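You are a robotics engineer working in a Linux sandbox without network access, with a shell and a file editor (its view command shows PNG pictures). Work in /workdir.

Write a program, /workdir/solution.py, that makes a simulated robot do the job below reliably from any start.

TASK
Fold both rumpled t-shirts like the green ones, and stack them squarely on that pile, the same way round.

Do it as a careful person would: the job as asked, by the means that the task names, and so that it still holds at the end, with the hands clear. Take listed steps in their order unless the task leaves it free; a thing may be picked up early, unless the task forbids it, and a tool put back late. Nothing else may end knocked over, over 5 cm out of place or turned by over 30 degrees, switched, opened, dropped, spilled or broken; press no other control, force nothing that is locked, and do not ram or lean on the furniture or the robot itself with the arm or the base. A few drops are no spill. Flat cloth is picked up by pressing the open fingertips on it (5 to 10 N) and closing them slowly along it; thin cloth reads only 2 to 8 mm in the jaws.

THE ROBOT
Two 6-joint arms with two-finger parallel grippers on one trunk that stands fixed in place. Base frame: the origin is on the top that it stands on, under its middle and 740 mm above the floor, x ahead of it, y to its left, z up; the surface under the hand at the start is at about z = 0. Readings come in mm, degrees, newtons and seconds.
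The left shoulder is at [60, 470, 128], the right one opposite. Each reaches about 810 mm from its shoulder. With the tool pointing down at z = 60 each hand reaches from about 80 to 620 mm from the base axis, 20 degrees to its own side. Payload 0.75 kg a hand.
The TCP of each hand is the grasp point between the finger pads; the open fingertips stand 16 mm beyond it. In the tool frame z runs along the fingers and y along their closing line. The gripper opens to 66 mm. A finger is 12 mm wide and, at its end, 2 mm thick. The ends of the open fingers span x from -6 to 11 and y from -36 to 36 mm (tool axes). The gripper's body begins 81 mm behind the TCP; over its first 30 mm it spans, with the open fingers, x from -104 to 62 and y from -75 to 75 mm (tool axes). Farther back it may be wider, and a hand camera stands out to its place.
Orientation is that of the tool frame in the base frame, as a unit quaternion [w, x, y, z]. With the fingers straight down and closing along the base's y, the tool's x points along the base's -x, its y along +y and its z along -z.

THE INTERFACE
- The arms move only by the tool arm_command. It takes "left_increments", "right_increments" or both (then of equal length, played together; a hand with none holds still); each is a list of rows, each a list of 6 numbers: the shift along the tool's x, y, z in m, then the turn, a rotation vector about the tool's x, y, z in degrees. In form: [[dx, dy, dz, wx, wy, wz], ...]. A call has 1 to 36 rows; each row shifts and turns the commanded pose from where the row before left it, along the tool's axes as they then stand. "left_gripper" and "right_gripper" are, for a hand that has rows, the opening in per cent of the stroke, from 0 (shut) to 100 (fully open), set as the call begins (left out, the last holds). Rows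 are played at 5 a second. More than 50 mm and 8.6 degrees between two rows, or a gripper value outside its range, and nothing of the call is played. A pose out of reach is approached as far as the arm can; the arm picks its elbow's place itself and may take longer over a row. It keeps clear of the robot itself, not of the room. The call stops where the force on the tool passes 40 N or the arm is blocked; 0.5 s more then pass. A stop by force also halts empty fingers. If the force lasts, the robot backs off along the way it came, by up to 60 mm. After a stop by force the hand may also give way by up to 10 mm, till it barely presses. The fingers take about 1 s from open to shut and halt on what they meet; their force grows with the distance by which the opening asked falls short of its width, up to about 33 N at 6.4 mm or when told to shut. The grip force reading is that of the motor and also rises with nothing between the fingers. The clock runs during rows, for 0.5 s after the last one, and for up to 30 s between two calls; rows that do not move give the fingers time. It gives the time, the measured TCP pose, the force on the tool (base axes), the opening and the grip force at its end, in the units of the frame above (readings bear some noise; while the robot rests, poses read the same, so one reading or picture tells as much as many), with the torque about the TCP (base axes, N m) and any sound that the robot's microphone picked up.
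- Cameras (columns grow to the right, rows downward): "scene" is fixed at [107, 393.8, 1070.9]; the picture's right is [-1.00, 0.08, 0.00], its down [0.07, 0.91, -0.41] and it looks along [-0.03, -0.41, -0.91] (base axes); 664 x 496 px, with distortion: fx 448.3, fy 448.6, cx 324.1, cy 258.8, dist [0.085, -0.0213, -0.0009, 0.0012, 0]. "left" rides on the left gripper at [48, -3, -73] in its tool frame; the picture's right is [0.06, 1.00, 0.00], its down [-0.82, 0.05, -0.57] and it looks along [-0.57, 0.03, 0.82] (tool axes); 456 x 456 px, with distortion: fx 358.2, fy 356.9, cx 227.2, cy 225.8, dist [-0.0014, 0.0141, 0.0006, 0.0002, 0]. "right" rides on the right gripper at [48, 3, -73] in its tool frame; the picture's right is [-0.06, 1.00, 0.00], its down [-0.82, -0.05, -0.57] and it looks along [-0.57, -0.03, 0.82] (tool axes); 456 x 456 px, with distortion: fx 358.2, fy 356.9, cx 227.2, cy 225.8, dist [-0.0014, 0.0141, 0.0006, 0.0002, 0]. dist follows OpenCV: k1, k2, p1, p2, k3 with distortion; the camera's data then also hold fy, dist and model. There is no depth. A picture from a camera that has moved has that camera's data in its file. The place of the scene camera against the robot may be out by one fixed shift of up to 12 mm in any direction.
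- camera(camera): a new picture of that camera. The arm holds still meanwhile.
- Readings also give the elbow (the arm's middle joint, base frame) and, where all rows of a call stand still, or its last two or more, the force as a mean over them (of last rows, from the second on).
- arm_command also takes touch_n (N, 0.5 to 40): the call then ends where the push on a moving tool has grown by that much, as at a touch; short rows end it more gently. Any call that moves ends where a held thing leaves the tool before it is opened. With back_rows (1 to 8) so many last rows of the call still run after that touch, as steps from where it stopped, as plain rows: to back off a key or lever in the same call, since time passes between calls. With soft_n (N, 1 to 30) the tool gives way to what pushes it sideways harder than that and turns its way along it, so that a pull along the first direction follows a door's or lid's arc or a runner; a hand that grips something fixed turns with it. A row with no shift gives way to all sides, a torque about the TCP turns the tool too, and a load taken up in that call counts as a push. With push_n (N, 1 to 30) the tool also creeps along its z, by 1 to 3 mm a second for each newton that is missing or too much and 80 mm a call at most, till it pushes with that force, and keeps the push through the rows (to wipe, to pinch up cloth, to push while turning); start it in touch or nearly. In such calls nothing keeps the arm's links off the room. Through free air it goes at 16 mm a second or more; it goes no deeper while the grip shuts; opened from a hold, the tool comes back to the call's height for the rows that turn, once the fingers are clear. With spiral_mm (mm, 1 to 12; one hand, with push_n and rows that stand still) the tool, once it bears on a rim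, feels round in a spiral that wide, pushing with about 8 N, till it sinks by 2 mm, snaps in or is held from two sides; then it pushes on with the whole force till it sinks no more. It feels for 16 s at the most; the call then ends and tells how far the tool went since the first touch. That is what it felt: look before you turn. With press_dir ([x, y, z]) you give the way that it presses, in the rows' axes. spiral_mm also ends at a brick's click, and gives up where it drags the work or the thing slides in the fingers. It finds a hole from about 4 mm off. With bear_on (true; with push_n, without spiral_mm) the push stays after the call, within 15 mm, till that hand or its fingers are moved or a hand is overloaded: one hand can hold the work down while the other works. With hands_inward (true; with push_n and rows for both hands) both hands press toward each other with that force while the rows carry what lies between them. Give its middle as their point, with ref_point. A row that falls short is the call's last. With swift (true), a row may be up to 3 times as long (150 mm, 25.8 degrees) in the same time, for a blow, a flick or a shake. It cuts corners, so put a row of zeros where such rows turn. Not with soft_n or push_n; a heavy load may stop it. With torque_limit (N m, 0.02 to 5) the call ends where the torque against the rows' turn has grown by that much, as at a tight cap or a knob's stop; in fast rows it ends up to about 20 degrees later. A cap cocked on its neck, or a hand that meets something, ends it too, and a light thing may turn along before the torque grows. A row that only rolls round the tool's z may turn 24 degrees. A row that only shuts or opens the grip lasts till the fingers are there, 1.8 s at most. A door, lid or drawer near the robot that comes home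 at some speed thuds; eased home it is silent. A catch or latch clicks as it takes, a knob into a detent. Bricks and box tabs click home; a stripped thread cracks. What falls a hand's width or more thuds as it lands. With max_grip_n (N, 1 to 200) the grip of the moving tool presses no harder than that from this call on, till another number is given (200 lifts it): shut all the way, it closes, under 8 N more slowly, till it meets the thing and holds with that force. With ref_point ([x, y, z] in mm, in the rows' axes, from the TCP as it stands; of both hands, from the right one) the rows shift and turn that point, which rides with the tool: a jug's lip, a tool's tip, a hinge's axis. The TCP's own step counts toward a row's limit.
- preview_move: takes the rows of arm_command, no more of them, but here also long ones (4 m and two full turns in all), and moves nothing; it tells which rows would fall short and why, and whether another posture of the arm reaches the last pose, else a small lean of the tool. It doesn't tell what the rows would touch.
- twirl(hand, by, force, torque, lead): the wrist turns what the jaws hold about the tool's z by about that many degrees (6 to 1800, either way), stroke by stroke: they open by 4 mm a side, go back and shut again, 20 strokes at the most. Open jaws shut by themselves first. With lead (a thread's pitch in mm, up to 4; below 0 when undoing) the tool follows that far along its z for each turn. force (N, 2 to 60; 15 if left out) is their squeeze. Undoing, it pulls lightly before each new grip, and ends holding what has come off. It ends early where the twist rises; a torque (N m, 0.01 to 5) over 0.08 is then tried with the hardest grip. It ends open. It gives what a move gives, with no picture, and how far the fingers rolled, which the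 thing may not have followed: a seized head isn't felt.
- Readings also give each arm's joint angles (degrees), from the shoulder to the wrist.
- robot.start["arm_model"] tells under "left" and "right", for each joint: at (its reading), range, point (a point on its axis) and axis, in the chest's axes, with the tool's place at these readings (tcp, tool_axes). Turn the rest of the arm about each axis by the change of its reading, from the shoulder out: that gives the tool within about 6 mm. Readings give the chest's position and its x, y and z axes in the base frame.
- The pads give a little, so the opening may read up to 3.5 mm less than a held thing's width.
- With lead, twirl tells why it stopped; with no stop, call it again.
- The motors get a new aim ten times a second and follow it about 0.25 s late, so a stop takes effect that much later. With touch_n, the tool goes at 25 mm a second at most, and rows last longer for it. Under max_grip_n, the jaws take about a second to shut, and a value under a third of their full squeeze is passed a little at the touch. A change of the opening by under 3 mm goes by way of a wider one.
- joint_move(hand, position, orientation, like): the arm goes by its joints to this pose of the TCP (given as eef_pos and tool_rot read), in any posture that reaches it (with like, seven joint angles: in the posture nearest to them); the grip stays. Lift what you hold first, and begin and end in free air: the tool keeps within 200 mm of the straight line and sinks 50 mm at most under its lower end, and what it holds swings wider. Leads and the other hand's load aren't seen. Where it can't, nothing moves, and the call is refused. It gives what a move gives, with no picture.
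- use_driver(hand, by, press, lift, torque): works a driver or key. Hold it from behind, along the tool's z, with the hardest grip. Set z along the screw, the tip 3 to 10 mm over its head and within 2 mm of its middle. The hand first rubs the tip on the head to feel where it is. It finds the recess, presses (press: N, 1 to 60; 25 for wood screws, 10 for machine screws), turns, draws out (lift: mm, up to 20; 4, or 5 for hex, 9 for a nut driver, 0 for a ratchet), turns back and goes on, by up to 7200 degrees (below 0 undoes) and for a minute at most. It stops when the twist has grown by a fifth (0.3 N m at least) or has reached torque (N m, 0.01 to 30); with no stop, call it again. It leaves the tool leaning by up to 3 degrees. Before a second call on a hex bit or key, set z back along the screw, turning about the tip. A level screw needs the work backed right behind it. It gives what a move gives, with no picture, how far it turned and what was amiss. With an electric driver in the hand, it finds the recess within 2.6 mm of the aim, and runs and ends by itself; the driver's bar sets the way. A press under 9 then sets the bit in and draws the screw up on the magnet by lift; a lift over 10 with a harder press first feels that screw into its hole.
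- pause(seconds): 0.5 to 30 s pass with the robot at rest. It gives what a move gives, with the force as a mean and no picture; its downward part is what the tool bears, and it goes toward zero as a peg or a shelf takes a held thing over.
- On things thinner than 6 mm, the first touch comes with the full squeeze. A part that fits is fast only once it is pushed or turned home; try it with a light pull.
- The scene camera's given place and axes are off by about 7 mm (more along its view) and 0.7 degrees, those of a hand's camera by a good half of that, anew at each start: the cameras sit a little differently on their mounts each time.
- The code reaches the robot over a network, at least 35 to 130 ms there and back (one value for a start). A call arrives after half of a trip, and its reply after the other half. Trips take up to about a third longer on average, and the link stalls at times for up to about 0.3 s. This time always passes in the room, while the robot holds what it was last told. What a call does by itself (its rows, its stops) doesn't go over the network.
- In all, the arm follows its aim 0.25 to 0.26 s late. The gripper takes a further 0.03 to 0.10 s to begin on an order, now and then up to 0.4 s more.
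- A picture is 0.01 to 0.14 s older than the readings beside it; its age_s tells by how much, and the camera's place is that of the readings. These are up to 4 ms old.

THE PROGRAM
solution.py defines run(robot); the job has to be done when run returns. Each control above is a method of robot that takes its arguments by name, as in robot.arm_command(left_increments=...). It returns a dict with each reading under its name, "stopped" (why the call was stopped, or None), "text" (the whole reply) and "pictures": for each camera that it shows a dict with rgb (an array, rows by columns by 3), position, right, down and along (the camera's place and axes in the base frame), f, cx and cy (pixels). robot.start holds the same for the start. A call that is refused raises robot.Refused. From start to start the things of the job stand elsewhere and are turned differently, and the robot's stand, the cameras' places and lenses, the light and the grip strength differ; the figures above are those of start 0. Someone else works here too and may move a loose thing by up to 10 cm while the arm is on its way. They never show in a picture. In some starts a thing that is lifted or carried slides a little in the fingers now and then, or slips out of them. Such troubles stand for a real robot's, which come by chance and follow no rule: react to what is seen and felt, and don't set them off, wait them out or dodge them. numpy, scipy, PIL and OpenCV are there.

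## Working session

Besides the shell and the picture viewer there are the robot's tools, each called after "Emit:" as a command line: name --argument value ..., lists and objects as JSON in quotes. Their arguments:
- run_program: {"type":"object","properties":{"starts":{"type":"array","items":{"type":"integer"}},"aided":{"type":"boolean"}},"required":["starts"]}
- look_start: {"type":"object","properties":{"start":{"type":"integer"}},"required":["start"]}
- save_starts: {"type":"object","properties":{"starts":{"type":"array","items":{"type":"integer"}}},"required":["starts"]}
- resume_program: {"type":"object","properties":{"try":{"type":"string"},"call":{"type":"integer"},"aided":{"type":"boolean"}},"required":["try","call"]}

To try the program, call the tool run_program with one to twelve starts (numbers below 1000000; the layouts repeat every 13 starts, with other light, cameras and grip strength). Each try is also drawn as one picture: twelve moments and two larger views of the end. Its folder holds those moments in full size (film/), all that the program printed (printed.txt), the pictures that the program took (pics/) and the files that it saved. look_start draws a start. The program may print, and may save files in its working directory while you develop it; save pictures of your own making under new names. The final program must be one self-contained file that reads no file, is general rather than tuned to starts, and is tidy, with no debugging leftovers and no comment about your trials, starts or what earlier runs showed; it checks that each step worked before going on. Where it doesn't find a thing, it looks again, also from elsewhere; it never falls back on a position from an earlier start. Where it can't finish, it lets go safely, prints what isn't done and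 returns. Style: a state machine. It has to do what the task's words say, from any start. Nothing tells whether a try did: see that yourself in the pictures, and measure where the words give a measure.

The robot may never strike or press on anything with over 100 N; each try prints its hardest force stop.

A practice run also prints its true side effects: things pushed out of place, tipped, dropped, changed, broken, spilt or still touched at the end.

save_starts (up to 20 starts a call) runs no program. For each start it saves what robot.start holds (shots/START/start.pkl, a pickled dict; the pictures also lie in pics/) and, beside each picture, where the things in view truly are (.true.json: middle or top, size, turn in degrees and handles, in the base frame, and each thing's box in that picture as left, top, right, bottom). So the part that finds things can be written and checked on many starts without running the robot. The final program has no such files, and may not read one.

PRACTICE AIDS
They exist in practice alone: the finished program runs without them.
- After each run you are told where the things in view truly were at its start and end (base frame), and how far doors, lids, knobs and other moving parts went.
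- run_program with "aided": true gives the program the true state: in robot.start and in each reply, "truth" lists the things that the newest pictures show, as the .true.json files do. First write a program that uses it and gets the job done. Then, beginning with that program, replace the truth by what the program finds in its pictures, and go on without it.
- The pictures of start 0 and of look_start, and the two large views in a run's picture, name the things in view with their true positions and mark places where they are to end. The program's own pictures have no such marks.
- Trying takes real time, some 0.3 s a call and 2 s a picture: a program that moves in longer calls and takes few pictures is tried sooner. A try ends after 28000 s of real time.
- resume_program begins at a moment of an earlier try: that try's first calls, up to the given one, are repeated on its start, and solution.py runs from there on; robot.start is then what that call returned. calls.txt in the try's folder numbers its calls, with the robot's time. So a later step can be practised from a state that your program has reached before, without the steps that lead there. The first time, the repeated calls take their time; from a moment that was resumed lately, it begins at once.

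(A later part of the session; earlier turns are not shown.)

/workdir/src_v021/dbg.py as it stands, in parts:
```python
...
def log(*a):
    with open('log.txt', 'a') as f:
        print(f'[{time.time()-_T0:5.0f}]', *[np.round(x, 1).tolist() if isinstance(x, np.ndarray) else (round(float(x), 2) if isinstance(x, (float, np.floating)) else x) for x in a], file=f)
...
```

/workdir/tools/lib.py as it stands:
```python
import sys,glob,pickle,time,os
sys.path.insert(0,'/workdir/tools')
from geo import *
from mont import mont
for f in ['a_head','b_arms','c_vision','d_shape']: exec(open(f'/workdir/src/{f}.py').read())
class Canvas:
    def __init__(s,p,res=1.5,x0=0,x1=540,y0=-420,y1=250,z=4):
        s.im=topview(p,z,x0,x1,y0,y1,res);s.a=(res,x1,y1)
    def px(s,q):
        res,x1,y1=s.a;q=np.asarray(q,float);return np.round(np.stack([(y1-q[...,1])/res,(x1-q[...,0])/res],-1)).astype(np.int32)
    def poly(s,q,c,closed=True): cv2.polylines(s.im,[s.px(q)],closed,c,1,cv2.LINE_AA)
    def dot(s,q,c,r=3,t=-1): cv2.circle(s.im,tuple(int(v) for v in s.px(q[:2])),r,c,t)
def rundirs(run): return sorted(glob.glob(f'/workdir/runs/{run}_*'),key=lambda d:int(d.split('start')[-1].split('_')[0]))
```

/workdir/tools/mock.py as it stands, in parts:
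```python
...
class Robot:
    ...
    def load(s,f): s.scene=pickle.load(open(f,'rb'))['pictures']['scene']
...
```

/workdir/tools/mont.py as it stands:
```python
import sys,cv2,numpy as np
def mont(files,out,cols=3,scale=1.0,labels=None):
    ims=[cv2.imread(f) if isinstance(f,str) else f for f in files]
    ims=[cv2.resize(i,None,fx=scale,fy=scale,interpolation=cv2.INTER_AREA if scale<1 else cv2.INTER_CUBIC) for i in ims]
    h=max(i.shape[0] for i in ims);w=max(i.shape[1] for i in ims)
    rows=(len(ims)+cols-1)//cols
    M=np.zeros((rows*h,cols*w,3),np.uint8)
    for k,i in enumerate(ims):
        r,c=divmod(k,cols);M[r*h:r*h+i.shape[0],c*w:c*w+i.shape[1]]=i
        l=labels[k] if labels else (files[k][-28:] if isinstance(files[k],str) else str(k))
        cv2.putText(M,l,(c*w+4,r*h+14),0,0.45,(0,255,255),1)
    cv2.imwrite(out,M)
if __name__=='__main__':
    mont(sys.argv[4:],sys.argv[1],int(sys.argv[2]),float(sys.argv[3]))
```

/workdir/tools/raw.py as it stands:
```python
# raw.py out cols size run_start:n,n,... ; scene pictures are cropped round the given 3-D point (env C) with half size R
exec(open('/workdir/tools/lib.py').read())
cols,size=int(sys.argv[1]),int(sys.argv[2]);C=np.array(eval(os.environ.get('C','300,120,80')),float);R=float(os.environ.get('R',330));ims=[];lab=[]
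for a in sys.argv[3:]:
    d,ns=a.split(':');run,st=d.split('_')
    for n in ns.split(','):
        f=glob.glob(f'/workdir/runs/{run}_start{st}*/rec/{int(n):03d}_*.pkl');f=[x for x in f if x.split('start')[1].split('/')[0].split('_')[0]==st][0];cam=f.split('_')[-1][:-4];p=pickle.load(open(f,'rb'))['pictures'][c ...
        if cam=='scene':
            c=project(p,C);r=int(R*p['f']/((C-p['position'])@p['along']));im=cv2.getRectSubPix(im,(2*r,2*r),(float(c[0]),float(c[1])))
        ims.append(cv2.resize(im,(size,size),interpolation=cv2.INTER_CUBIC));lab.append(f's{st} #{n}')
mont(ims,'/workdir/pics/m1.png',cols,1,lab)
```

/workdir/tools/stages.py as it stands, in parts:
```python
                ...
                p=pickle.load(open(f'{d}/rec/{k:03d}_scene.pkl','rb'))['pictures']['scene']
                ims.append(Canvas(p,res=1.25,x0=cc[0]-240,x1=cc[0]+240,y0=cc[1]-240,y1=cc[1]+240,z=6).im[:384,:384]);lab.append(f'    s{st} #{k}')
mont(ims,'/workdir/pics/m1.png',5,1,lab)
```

View /workdir/pics/m1.png

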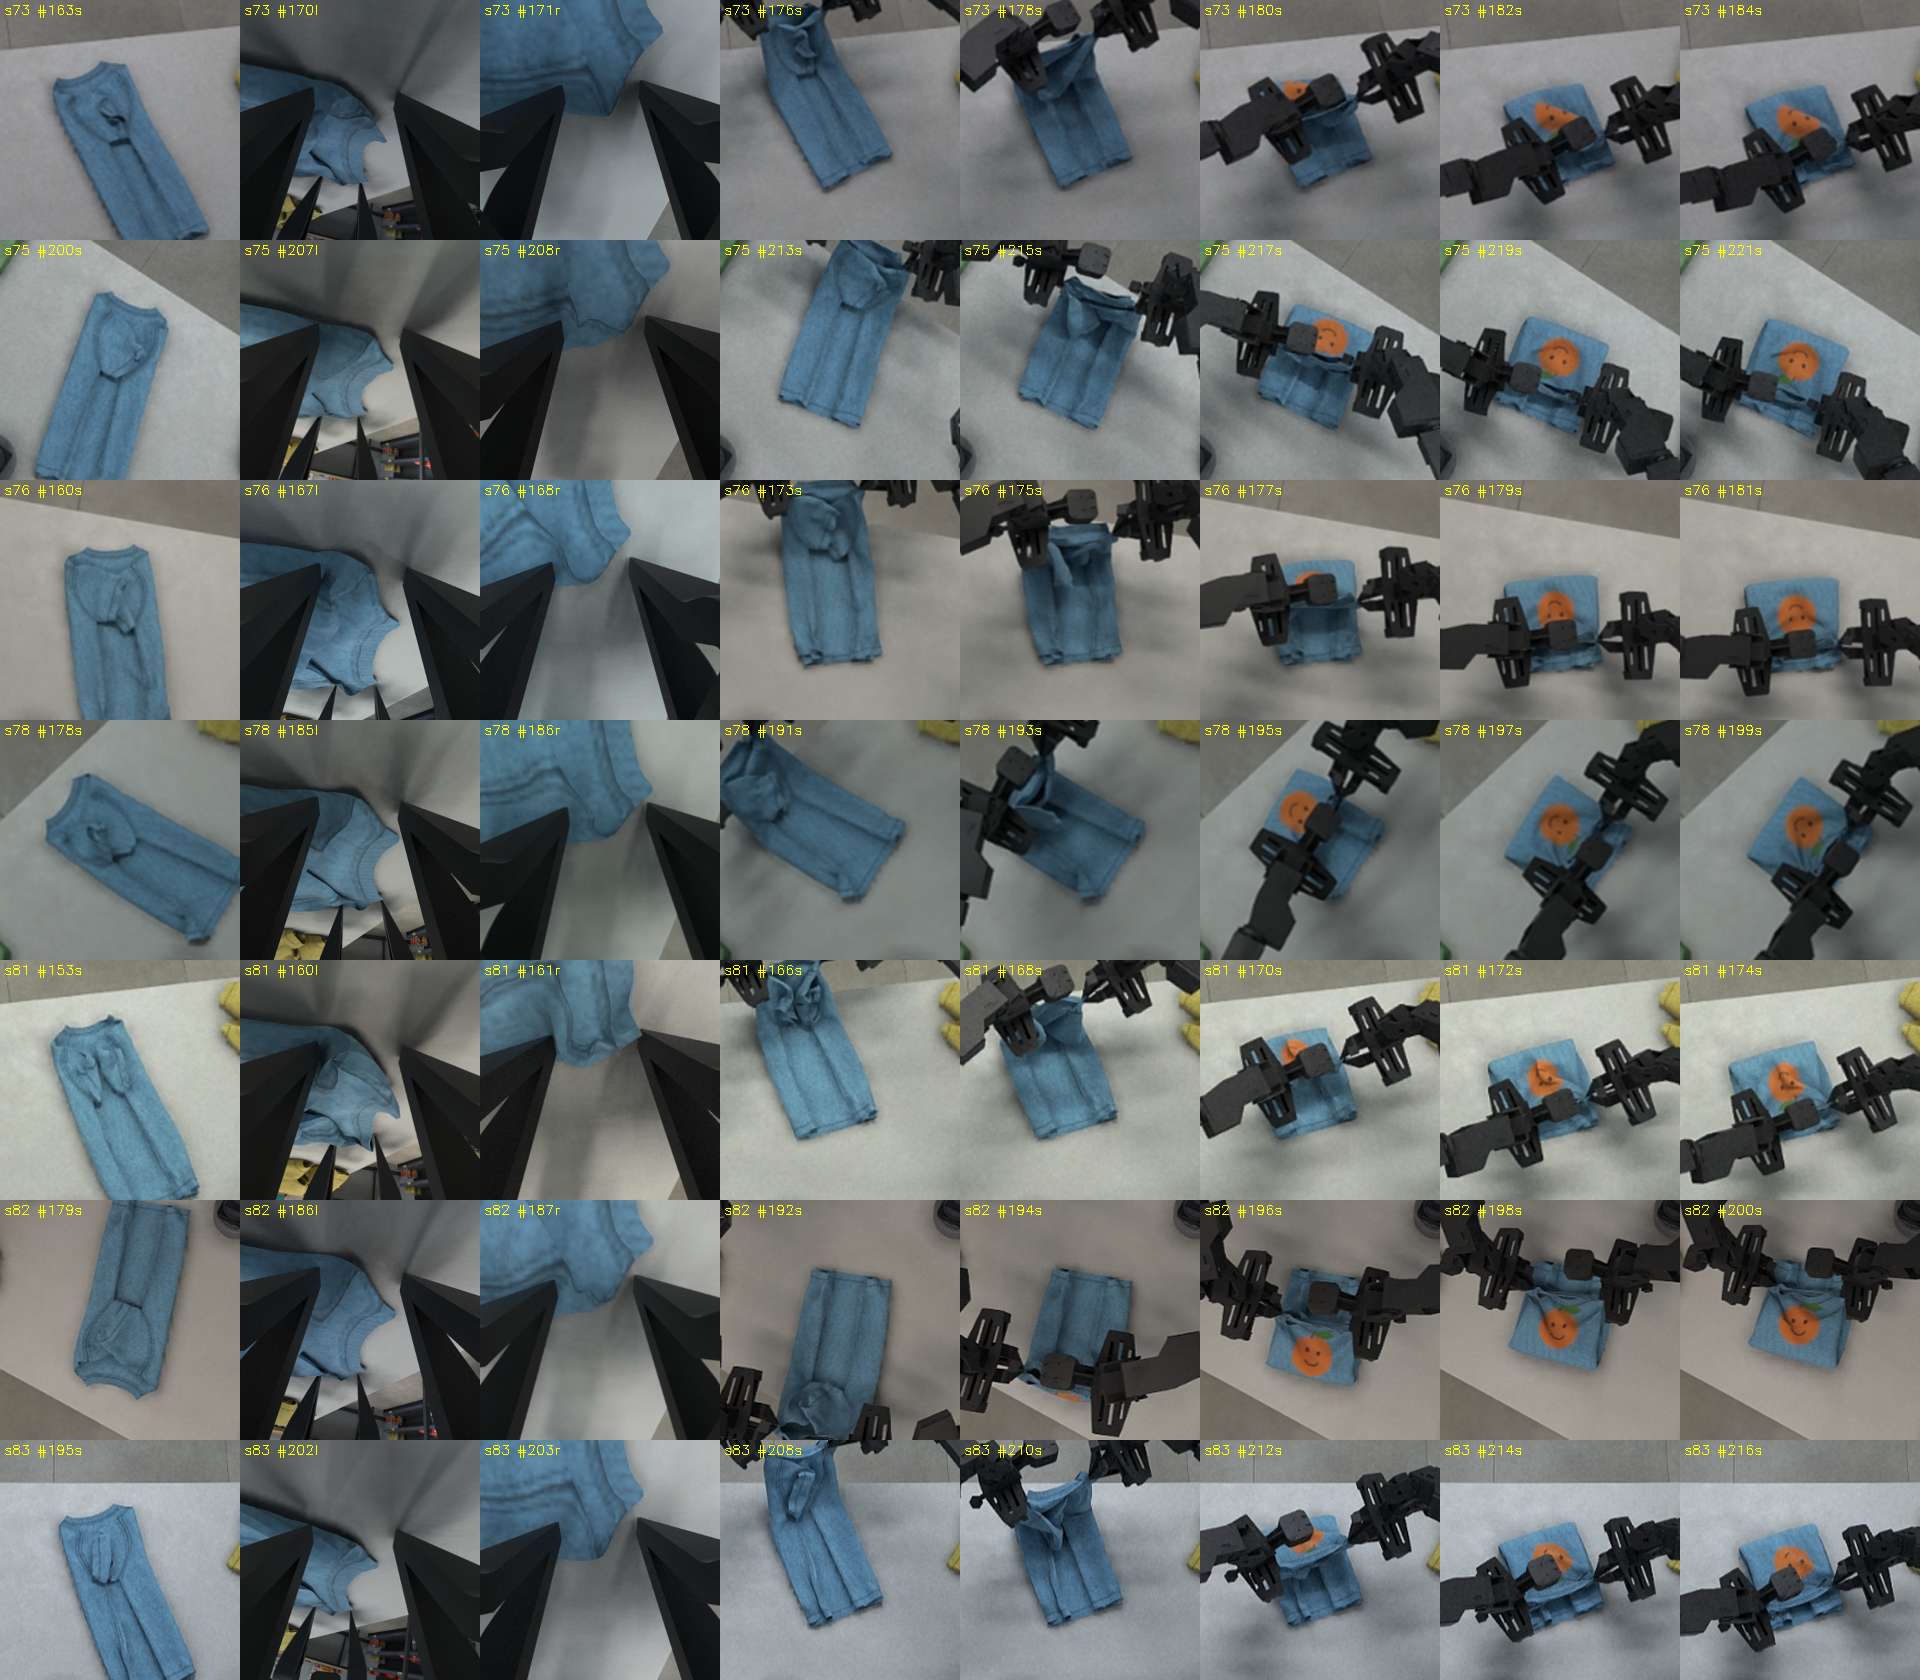

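```bash
cd /workdir; python3 - <<'EOF'
import pickle
r=pickle.load(open('runs/021_start75/rec/000_start.pkl','rb'))
for t in r['truth']:
    if 'green' in t['name']: print(t)
r=pickle.load(open('runs/021_start75/rec/272_left.pkl','rb'))
for t in r['truth']:
    if 'blue t' in t['name']: print(t)
EOF
grep -n 'pic' runs/021_start75/log.txt | sed -n 1,6p; grep -A14 'STATE check_pile' runs/021_start75/log.txt | grep pic; python3 tools/raw.py 4 456 021_start75:229,231,233,272
```

```text
{'name': 'folded green t-shirt', 'centre': [350.0, 294.0, 30.0], 'size': [180.0, 199.0, 20.0], 'yaw': 91.0, 'tilt': 0, 'foot_top_z': [20.0, 41.0]}
{'name': 'folded green t-shirt', 'centre': [344.0, 288.0, 10.0], 'size': [180.0, 199.0, 20.0], 'yaw': 89.0, 'tilt': 0, 'foot_top_z': [-2.0, 22.0]}
{'name': 'blue t-shirt', 'centre': [363.0, 289.0, 56.0], 'corners': [[443.0, 368.0, 52.0], [268.0, 377.0, 51.0], [281.0, 211.0, 42.0], [430.0, 200.0, 61.0]], 'top_z': 85.0, 'own_corners': [[269.0, 269.0, 55.0], [270.0, 334.0, 50.0], [369.0, 314.0, 45.0], [356.0, 322.0, 58.0]], 'lies_open': 0.27, 'neck': [288.0, 291.0, 47.0]}
6:[    4]    #2 pic scene
8:[    6]    #3 pic scene
10:[    9]    #5 pic left
12:[   12]    #7 pic left
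19:[   30]    #14 pic left
21:[   33]    #16 pic left
[ 2351]    #229 pic left
[ 2354]    #231 pic left
[ 2358]    #233 pic rightTraceback (most recent call last):
  File "/workdir/tools/raw.py", line 7, in <module>
    f=glob.glob(f'/workdir/runs/{run}_start{st}*/rec/{int(n):03d}_*.pkl');f=[x for x in f if x.split('start')[1].split('/')[0].split('_')[0]==st][0];cam=f.split('_')[-1][:-4];p=pickle.load(open(f,'rb'))['pictures'][cam];im=p['rgb'][:,:,::-1].copy()
                                                                            ~~~~~~~~~~~~~~~~~~~~~~~~~~~~~~~~~~~~~~~~~~~~~~~~~~~~~~~~~~~~~~~~~~~~~^^^
IndexError: list index out of range
```

View /workdir/pics/m1.png

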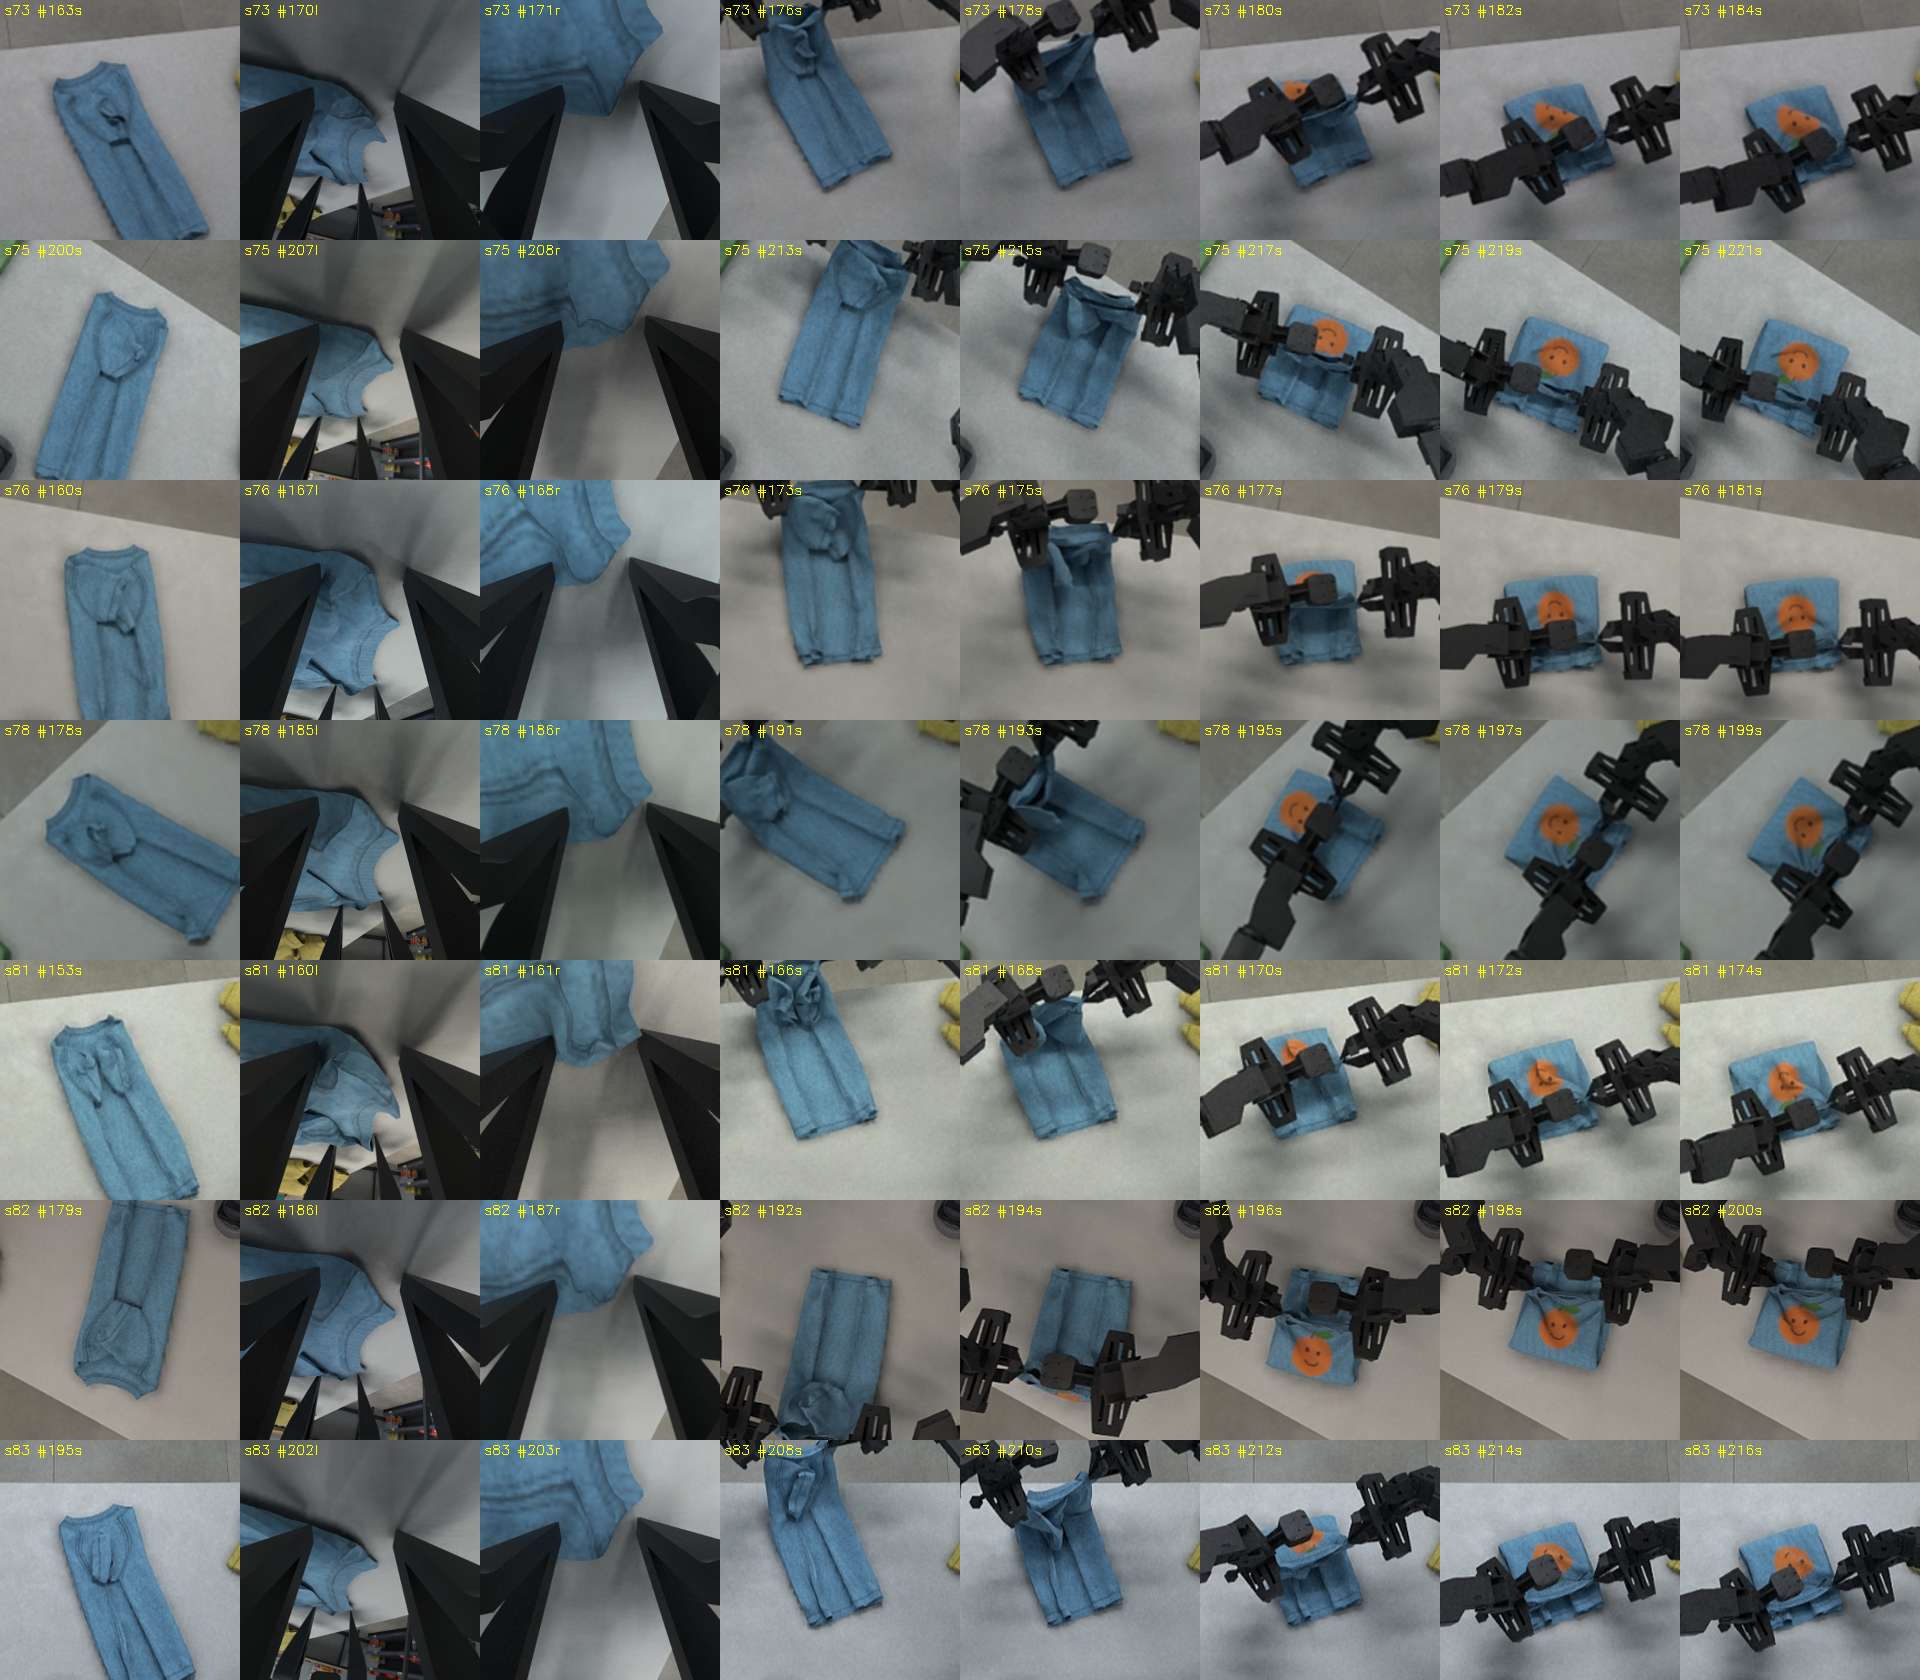

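```bash
cd /workdir; python3 tools/raw.py 4 400 021_75:229,231,233,272 && echo ok
```

```text
ok
```

View /workdir/pics/m1.png

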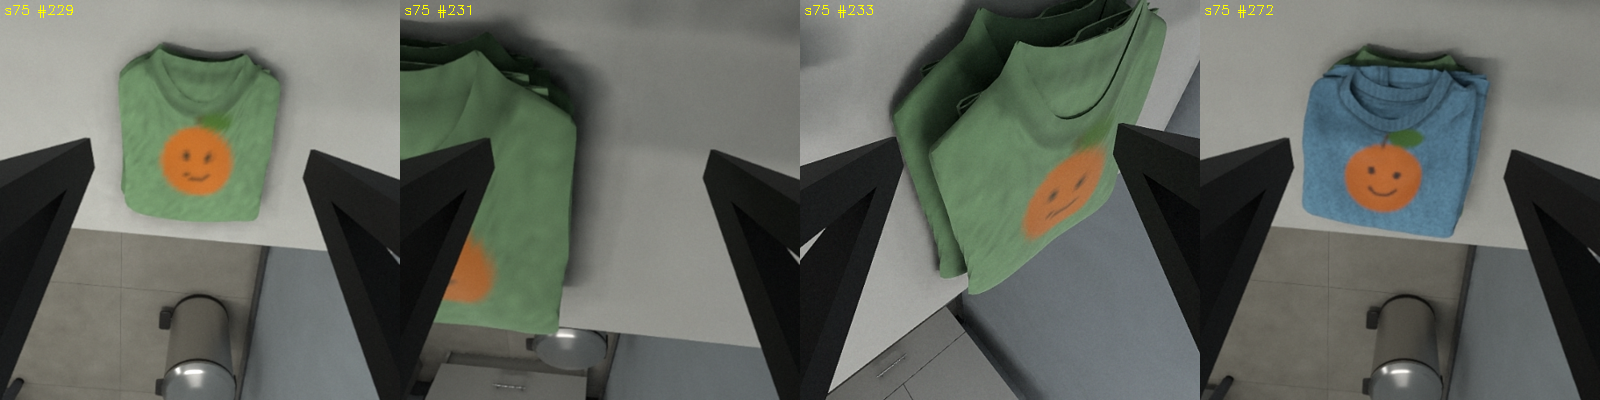

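```bash
cd /workdir; cat > tools/topz.py <<'EOF'
import sys,glob,re,pickle
for d in sorted(glob.glob(f'/workdir/runs/{sys.argv[1]}_*')):
    out=[];want=None
    for l in open(d+'/log.txt'):
        if 'STATE' in l: want=l.split()[-1] if l.split()[-1] in('fold_side','swing_strip','fold_in_half','stack','check_stack') else None
        m=re.search(r'#(\d+) pic (\w+)',l)
        if m and want:
            r=pickle.load(open(f'{d}/rec/{int(m[1]):03d}_{m[2]}.pkl','rb'))
            t=[t for t in r['truth'] if t['name']=='blue t-shirt'][0];out.append(f"{want[:9]} {t['top_z']:.0f}/{t['centre'][2]:.0f}");want=None
    print(d[-2:],' | '.join(out))
EOF
python3 tools/topz.py 021; grep -H 'SETBACK' runs/021*/log.txt | cut -c10-16,33-170; grep -H STOP runs/021*/log.txt | grep -v 'as was asked\|a touch\|has grown' | cut -c10-16,33-230 | grep 'passed its' ; grep 'open?\|STATE\|lie ' runs/021_start74/log.txt | cut -c9-190
```

```text
72 fold_side 26/5 | fold_side 30/6 | swing_str 40/8 | fold_in_h 39/7 | stack 39/14 | check_sta 83/57
73 fold_side 26/4 | fold_side 26/6 | swing_str 33/8 | fold_in_h 33/7 | stack 53/16 | check_sta 91/57
74 
75 fold_side 18/4 | fold_side 27/5 | swing_str 28/7 | fold_in_h 28/7 | stack 39/14 | check_sta 85/56
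76 fold_side 24/5 | fold_side 30/6 | swing_str 34/8 | fold_in_h 32/8 | stack 38/14 | check_sta 82/56
77 fold_side 28/4 | fold_side 25/5 | swing_str 25/7 | fold_in_h 24/7 | fold_in_h 25/7 | fold_in_h 26/7 | fold_in_h 26/7 | stack 36/13 | check_sta 78/55
78 fold_side 37/5 | fold_side 37/6 | swing_str 49/8 | fold_in_h 47/7 | stack 42/14 | check_sta 83/56
79 fold_side 24/4 | fold_side 28/6 | swing_str 40/8 | fold_in_h 37/8
80 fold_side 21/4 | fold_side 25/5 | swing_str 30/7 | fold_in_h 30/7 | fold_in_h 30/7 | stack 46/14 | check_sta 85/56
81 fold_side 38/6 | fold_side 37/7 | swing_str 37/8 | fold_in_h 37/8 | stack 45/15 | check_sta 84/55
82 fold_side 24/4 | fold_side 38/6 | swing_str 41/8 | fold_in_h 41/8 | stack 41/14 | check_sta 79/55
83 fold_side 39/5 | fold_side 39/6 | swing_str 41/8 | fold_in_h 40/8 | stack 41/14 | check_sta 80/56
start74 SETBACK Blocked('stopped in row 4 (left hand): the held thing left the tool; the commanded pose is now the measured one')
start77 SETBACK Blocked('stopped in row 9 (left hand): the held thing left the tool; the commanded pose is now the measured one')
start77 SETBACK Missed('a hand caught no cloth')
start77 SETBACK Missed('a hand caught no cloth')
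start77 SETBACK Missed('a hand caught no cloth')
start79 SETBACK Blocked('stopped in row 9 (left hand): the force on the tool passed its limit at 40 N (the readings are from after the stop); the
start79 SETBACK Setback("the shirt's far tip is not to be seen")
start79 SETBACK Missed('the shirt has been moved')
start80 SETBACK Missed('a hand caught no cloth')
start82 SETBACK Missed('a hand caught no cloth')
start72    #239 t=338.2 l n=7 p=[208.9, -34.8, 25.7] F=[0.2, 0.8, 2.1] o=4.8 ff=26.5 left_gripper=0 right_gripper=0 STOP stopped in row 2 (right hand): the force on the tool passed its limit at 40 N (the r
start72    #239 t=338.2 r n=7 p=[258.5, -203.8, 15.2] F=[-0.7, 2.8, 1.5] o=38.1 ff=0.0 left_gripper=0 right_gripper=0 STOP stopped in row 2 (right hand): the force on the tool passed its limit at 40 N (the
start75    #244 t=346.0 l n=6 p=[215.2, -33.3, 27.0] F=[0.3, 0.2, 3.5] o=5.9 ff=31.1 left_gripper=0 right_gripper=0 STOP stopped in row 2 (right hand): the force on the tool passed its limit at 40 N (the r
start75    #244 t=346.0 r n=6 p=[249.7, -189.8, 19.5] F=[-0.2, 5.2, 3.5] o=32.5 ff=0.0 left_gripper=0 right_gripper=0 STOP stopped in row 2 (right hand): the force on the tool passed its limit at 40 N (the
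start79    #86 t=136.7 l n=17 p=[257.2, -36.2, 266.4] F=[1.1, -3.4, -1.5] o=3.6 ff=32.8  STOP stopped in row 9 (left hand): the force on the tool passed its limit at 40 N (the readings are from after the 
STATE survey
STATE measure_pile
STATE next_shirt
STATE make_room
STATE assess
STATE unfurl
STATE assess
open? 0.5 [295.3, 146.9] -104.46 print 436.0 collar 265.27 widths [243.1, 194.0, 165.9] lengths [309.0, 310.9] sleeves [-24.4, -15.5]
STATE open_out
lie 0.9 hems [[298.0, -198.0], [298.0, -198.0]] [[402.0, 84.0], None]
STATE assess
open? 0.83 [207.8, -246.4] 66.04 print 4084.0 collar 32.08 widths [242.7, 256.9, 335.7] lengths [300.9, 352.5] sleeves [72.3, 83.7]
STATE spread
STATE open_out
lie 0.87 hems [[322.0, -290.0], [112.0, -208.0]] [[512.0, -120.0], [126.0, 102.0]]
STATE assess
open? 0.77 [114.1, -6.0] -3.45 print 3932.0 collar 25.38 widths [256.7, 258.5, 254.6] lengths [385.2, 362.1] sleeves [-8.5, 4.9]
STATE open_out
lie 0.89 hems [[118.0, 122.0], [112.0, -136.0]] [None, [432.0, -172.0]]
STATE assess
open? 0.79 [124.8, -39.7] -1.92 print 3952.0 collar 29.44 widths [258.1, 260.1, 260.2] lengths [382.9, 375.7] sleeves [-2.1, 6.0]
STATE open_out
lie 0.88 hems [[120.0, -164.0], [130.0, 90.0]] [None, None]
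STATE assess
open? 0.81 [115.9, -9.3] -4.39 print 4028.0 collar 26.09 widths [265.1, 258.9, 256.9] lengths [385.3, 361.4] sleeves [16.8, 6.0]
STATE spread
STATE assess
open? 0.78 [243.1, -141.2] 83.45 print 0.0 collar -9.9 widths [282.5, 278.3, 276.1] lengths [308.8, 318.2] sleeves [27.9, 59.4]
STATE open_out
lie 0.91 hems [[106.0, -122.0], [384.0, -162.0]] [[114.0, 190.0], [476.0, 106.0]]
STATE unfurl
STATE assess
open? 0.48 [304.0, -156.0] 112.12 print 0.0 collar 177.12 widths [240.3, 214.0, 159.4] lengths [252.9, 220.6] sleeves [5.4, -26.2]
STATE open_out
lie 0.87 hems [[184.0, -236.0], [394.0, -90.0]] [[394.0, -90.0], [264.0, 182.0]]
STATE assess
open? 0.84 [83.0, -1.2] -7.43 print 0.0 collar 30.61 widths [274.1, 284.8, 324.7] lengths [356.1, 369.0] sleeves [45.9, 63.0]
STATE spread
STATE assess
open? 0.83 [240.6, -136.8] 86.07 print 0.0 collar 19.14 widths [262.6, 284.8, 280.7] lengths [325.8, 354.1] sleeves [60.5, 41.5]
STATE open_out
lie 0.89 hems [[378.0, -152.0], [124.0, -108.0]] [None, [56.0, 158.0]]
STATE recover
STATE assess
open? 0.78 [246.5, -151.1] 89.0 print 0.0 collar 39.33 widths [240.0, 268.1, 328.2] lengths [305.4, 352.8] sleeves [63.2, 44.2]
STATE open_out
lie 0.87 hems [[376.0, -154.0], None] [None, [44.0, 120.0]]
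STATE unfurl
STATE finish
```

```bash
cd /workdir; cat tools/after.py | head -30; cat > tools/seq.py <<'EOF'
# seq.py RUN only [size]: what each assess saw, in order
exec(open('/workdir/tools/lib.py').read())
import re
run=sys.argv[1];only=eval(sys.argv[2]);S=int(sys.argv[3]) if len(sys.argv)>3 else 240;ims=[];lab=[]
for d in rundirs(run):
    st=int(d.split('start')[-1].split('_')[0])
    if only and st not in only: continue
    cur=prev=None;pic=None
    for l in open(d+'/log.txt'):
        if 'STATE' in l:
            new=l.split()[-1]
            if cur=='assess' and pic and prev!='make_room' and re.search(os.environ.get('PAT','.'),prev+'>'+new):
                p=pickle.load(open(f'{d}/rec/{pic:03d}_scene.pkl','rb'))['pictures']['scene']
                ims.append(Canvas(p,res=560/S,x0=-10,x1=550,y0=-310,y1=250,z=4).im[:S-1,:S-1]);lab.append(f'    s{st} #{pic} {prev[:6]}>{new[:6]}')
            prev,cur,pic=cur,new,None
        m=re.search(r'#(\d+) pic scene',l)
        if m: pic=int(m[1])
mont(ims,'/workdir/pics/m1.png',1920//S,1,lab)
EOF
python3 tools/seq.py 021 '[72,74,75,78,83]'
```

```text
# after.py RUN STATE [kw]: scene pictures before and after each execution of a state
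exec(open('/workdir/tools/lib.py').read())
import re
run,state=sys.argv[1],sys.argv[2];kw=eval('dict('+(sys.argv[3] if len(sys.argv)>3 else '')+')')
only=kw.pop('only',None);cols=kw.pop('cols',8);which=kw.pop('which',(0,1));pat=kw.pop('pat',r'\] open\?');ims=[];lab=[]
kw={**dict(res=2.6,x0=0,x1=530,y0=-330,y1=250),**kw}
for d in rundirs(run):
    st=int(d.split('start')[-1].split('_')[0])
    if only and st not in only: continue
    last=before=None;pend=False;cur=None;info=''
    for l in open(d+'/log.txt'):
        m=re.search(r'#(\d+) pic scene',l)
        if m: last=int(m.group(1))
        if 'STATE' in l:
            cur=l.split()[-1]
            if cur==state and not pend: before=last
        if cur==state and '] contact' in l: pend=True
        if 'spread hold' in l: info=' '.join(l.split('hold')[1].split()[:3])
        if pend and re.search(pat,l):
            pend=False;print(st,before,last,info,'|',l[9:].strip()[:170])
            for k in which:
                n=(before,last)[k];r=pickle.load(open(f'{d}/rec/{n:03d}_scene.pkl','rb'));ims.append(Canvas(r['pictures']['scene'],**kw).im);lab.append(f'    s{st} #{n}')
mont(ims,'/workdir/pics/m1.png',cols,1,lab)
```

View /workdir/pics/m1.png

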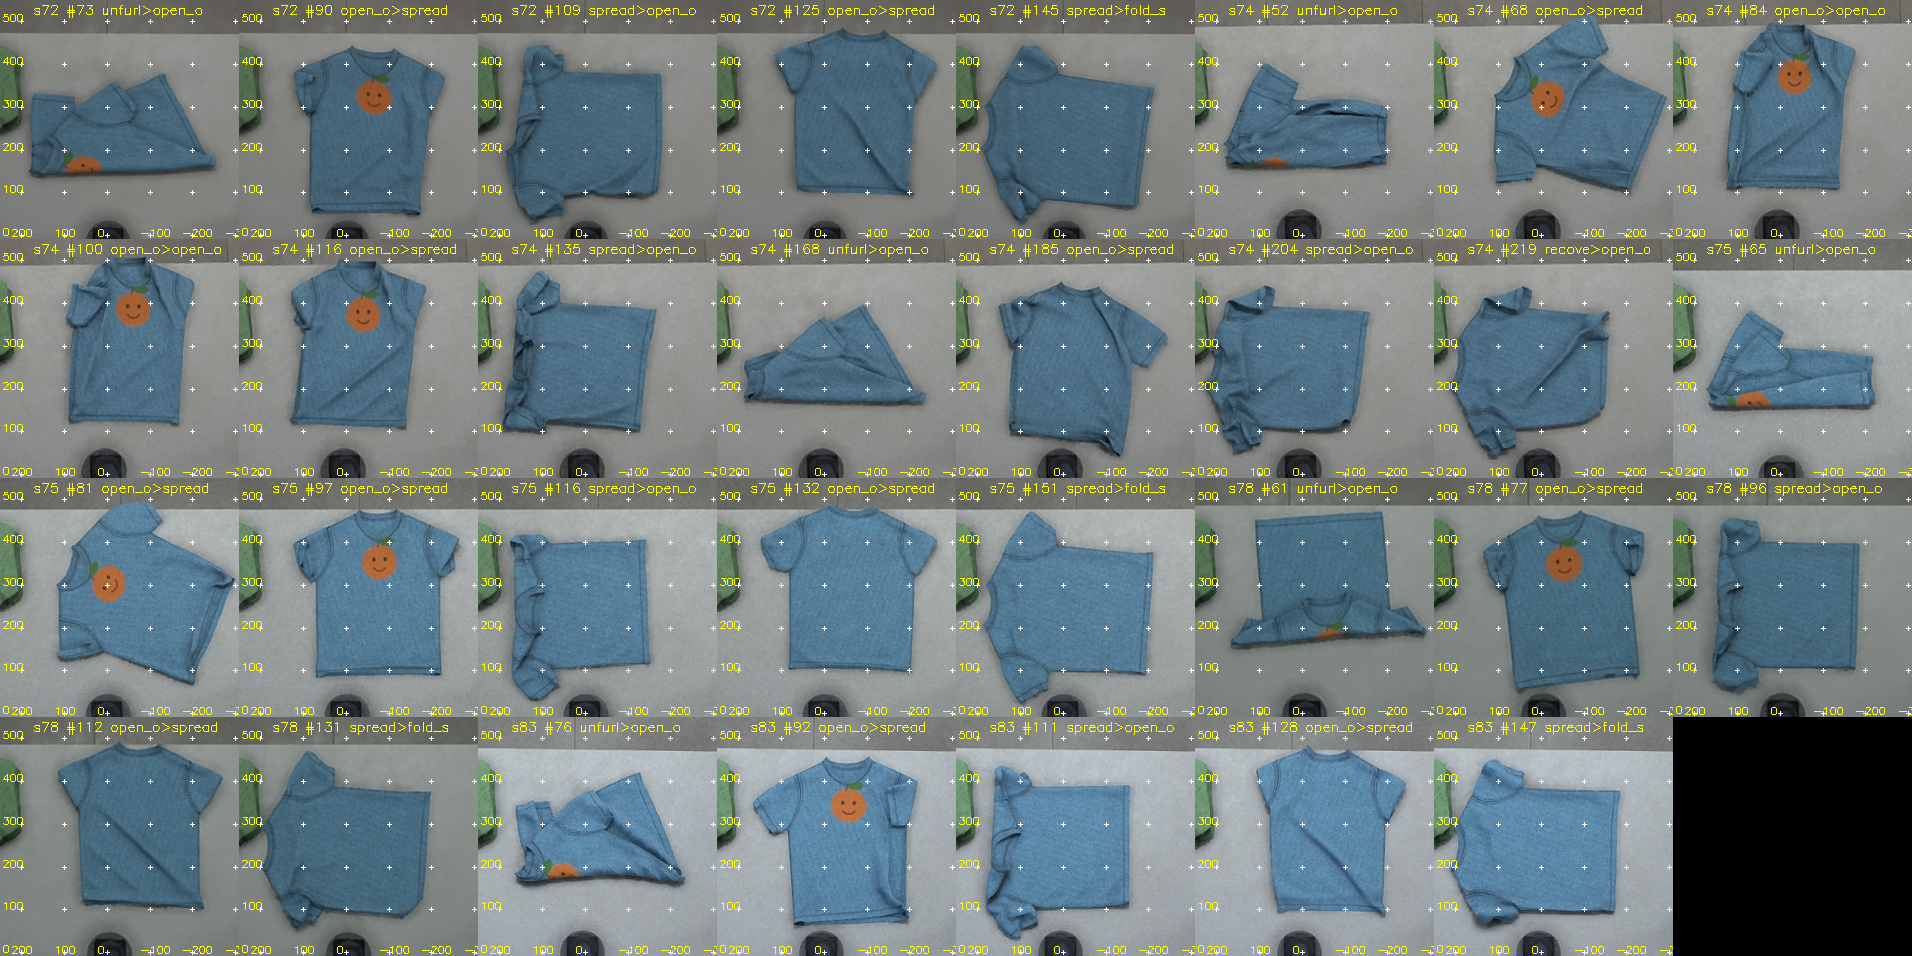

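```bash
cd /workdir; cat > /tmp/q3.py <<'EOF'
import glob,re,sys
rows=[]
for run in sys.argv[1:]:
  for d in sorted(glob.glob(f'/workdir/runs/{run}_*')):
    last=None;pend=None
    for l in open(d+'/log.txt'):
        if 'SETBACK' in l: pend=None
        if 'open?' in l:
            m=re.search(r'open\? (\S+) \[.*?\] (\S+) print (\S+) collar (\S+) widths (\[.*?\]) lengths (\[.*?\]) sleeves (\[.*?\])',l);v=[eval(x) for x in m.groups()]
            if pend: rows.append((pend[0][2]>500,run,d[-2:],round(pend[0][1]),pend[1],pend[2],v[0],round(v[3]),round(min(v[4])),round(min(v[5])),[round(x) for x in v[6]]));pend=None
            last=v
        if 'spread hold' in l: pend=[last,round(float(l.split('hold')[1].split()[0])),[]]
        if pend and 'pinched' in l: pend[2].append(float(l.split()[-1]))
for r in sorted(rows): print(*r)
EOF
python3 /tmp/q3.py 020 021
```

```text
False 020 60 0 118 [2.6, 2.9] 0.85 20 280 348 [54, 14]
False 020 60 3 130 [2.9, 2.6] 0.94 36 280 373 [77, 77]
False 020 60 74 130 [2.9, 3.5] 0.91 21 287 362 [75, 26]
False 020 61 -8 118 [2.8, 2.3] 0.87 41 280 364 [54, 51]
False 020 61 -3 118 [2.2, 2.4] 0.87 37 273 372 [76, 27]
False 020 61 -3 118 [3.1, 2.2] 0.94 30 279 375 [78, 74]
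False 020 62 -4 130 [2.7, 2.7] 0.92 35 277 372 [60, 81]
False 020 62 -2 130 [2.3, 2.7] 0.89 28 276 362 [69, 74]
False 020 63 -4 130 [2.4, 2.4] 0.93 33 270 371 [77, 76]
False 020 63 -3 130 [2.4, 2.9] 0.94 34 277 381 [54, 75]
False 020 63 1 118 [2.2, 2.4] 0.88 34 277 371 [35, 62]
False 020 64 1 118 [2.3, 2.2] 0.92 33 275 376 [53, 76]
False 020 64 3 130 [2.7, 2.6] 0.9 38 279 379 [49, 47]
False 020 64 4 118 [2.2, 2.2] 0.89 35 274 371 [48, 42]
False 020 65 -4 118 [2.6, 2.5] 0.92 25 282 363 [76, 71]
False 020 65 -1 118 [2.5, 2.8] 0.86 28 274 355 [41, 33]
False 020 66 -3 118 [2.2, 2.2] 0.93 36 284 384 [59, 65]
False 020 67 -10 130 [2.5, 2.5] 0.9 35 275 362 [51, 70]
False 020 67 -6 130 [2.5, 2.5] 0.94 35 281 379 [53, 77]
False 020 67 -3 128 [2.5, 1.8] 0.91 38 278 378 [77, 26]
False 020 68 -6 130 [2.4, 2.4] 0.91 37 274 365 [77, 38]
False 020 68 -4 118 [2.8, 2.4] 0.91 32 277 377 [76, 51]
False 020 68 -1 118 [2.4, 3.2] 0.92 36 278 372 [75, 37]
False 020 68 3 122 [2.4, 2.8] 0.9 37 277 379 [41, 62]
False 020 69 -3 130 [2.8, 3.8] 0.93 42 277 379 [75, 76]
False 020 69 -2 118 [2.2, 2.2] 0.93 29 285 372 [81, 52]
False 020 70 -12 130 [2.2, 2.5] 0.9 24 279 355 [67, 74]
False 020 70 0 130 [2.5, 2.5] 0.89 33 272 372 [39, 72]
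False 020 70 0 130 [2.8, 2.5] 0.86 32 278 354 [42, 70]
False 020 71 -5 130 [2.8, 2.5] 0.86 35 272 360 [53, 62]
False 020 71 -1 118 [4.7, 2.2] 0.87 30 277 358 [71, 46]
False 021 72 -2 130 [2.2, 2.6] 0.92 35 282 379 [61, 61]
False 021 74 -7 118 [2.8, 2.8] 0.83 19 263 326 [60, 42]
False 021 75 -1 130 [2.4, 2.8] 0.96 38 280 384 [78, 76]
False 021 76 1 130 [2.7, 2.4] 0.93 41 279 378 [73, 60]
False 021 77 3 130 [2.5, 2.3] 0.95 37 283 386 [60, 83]
False 021 78 -1 130 [2.6, 2.6] 0.91 40 281 355 [46, 74]
False 021 79 -12 122 [2.1, 2.1] 0.95 39 284 384 [84, 67]
False 021 80 177 130 [3.0, 2.4] 0.95 35 292 381 [78, 74]
False 021 82 -6 128 [2.3, 2.7] 0.94 38 283 385 [86, 40]
False 021 83 -1 130 [2.3, 2.6] 0.92 40 280 384 [35, 62]
True 020 60 -2 130 [3.5, 2.6] 0.77 -12 280 301 [61, 14]
True 020 61 1 128 [2.3, 2.7] 0.89 22 282 336 [76, 58]
True 020 62 -5 130 [3.4, 2.7] 0.79 -8 281 310 [52, 28]
True 020 62 -4 130 [2.3, 3.0] 0.79 -5 278 309 [64, 34]
True 020 63 -1 123 [2.4, 2.4] 0.84 8 288 330 [25, 41]
True 020 63 2 130 [3.1, 2.6] 0.79 -17 282 316 [38, 22]
True 020 64 0 130 [2.9, 3.4] 0.73 -11 276 299 [35, 22]
True 020 65 -2 118 [2.2, 2.2] 0.87 24 270 355 [18, 69]
True 020 65 1 118 [2.2, 2.5] 0.89 31 274 367 [47, 35]
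True 020 66 7 129 [2.2, 2.5] 0.93 29 286 371 [64, 48]
True 020 67 -1 118 [2.2, 2.9] 0.81 -5 284 315 [56, 43]
True 020 68 -6 118 [3.6, 2.4] 0.77 -14 280 315 [47, 23]
True 020 69 11 130 [2.5, 2.4] 0.82 -2 288 312 [71, 54]
True 020 70 -3 130 [2.5, 2.5] 0.74 -34 278 280 [40, 36]
True 020 70 1 130 [2.5, 2.2] 0.79 -10 285 305 [60, 48]
True 020 71 -1 130 [2.2, 2.2] 0.88 34 270 348 [49, 65]
True 020 71 4 125 [2.2, 2.2] 0.79 -7 276 310 [52, 39]
True 021 72 -2 130 [2.2, 2.2] 0.88 11 284 331 [56, 62]
True 021 73 11 130 [2.3, 2.3] 0.93 28 288 365 [52, 61]
True 021 74 -4 122 [2.5, 3.4] 0.78 -10 276 309 [28, 59]
True 021 75 1 130 [2.8, 2.8] 0.8 -9 288 308 [70, 25]
True 021 78 7 130 [2.6, 2.3] 0.85 -12 288 318 [56, 52]
True 021 81 0 118 [2.4, 2.4] 0.87 33 282 368 [27, 26]
True 021 83 3 130 [2.3, 2.3] 0.82 -10 280 318 [67, 46]
```

```bash
cd /workdir; sed -i 's/res=1.25,x0=cc\[0\]-240,x1=cc\[0\]+240,y0=cc\[1\]-240,y1=cc\[1\]+240,z=6).im\[:384,:384\]/res=1.5,x0=cc[0]-240,x1=cc[0]+240,y0=cc[1]-240,y1=cc[1]+240,z=6).im[:319,:319]/' tools/stages.py; python3 tools/stages.py 021 '[72,73,78,81]'; cp pics/m1.png pics/m2.png; C=290,-100,50 R=230 COLS=9 python3 tools/pk.py 021 fold_in_half '[0,4,5]' 210 '[72,77,80,79]'; grep -h -B14 'hand caught' runs/021_start{77,80}/log.txt | grep 'contact\|pinched' | cut -c9-90
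```

```text
(no output)
```

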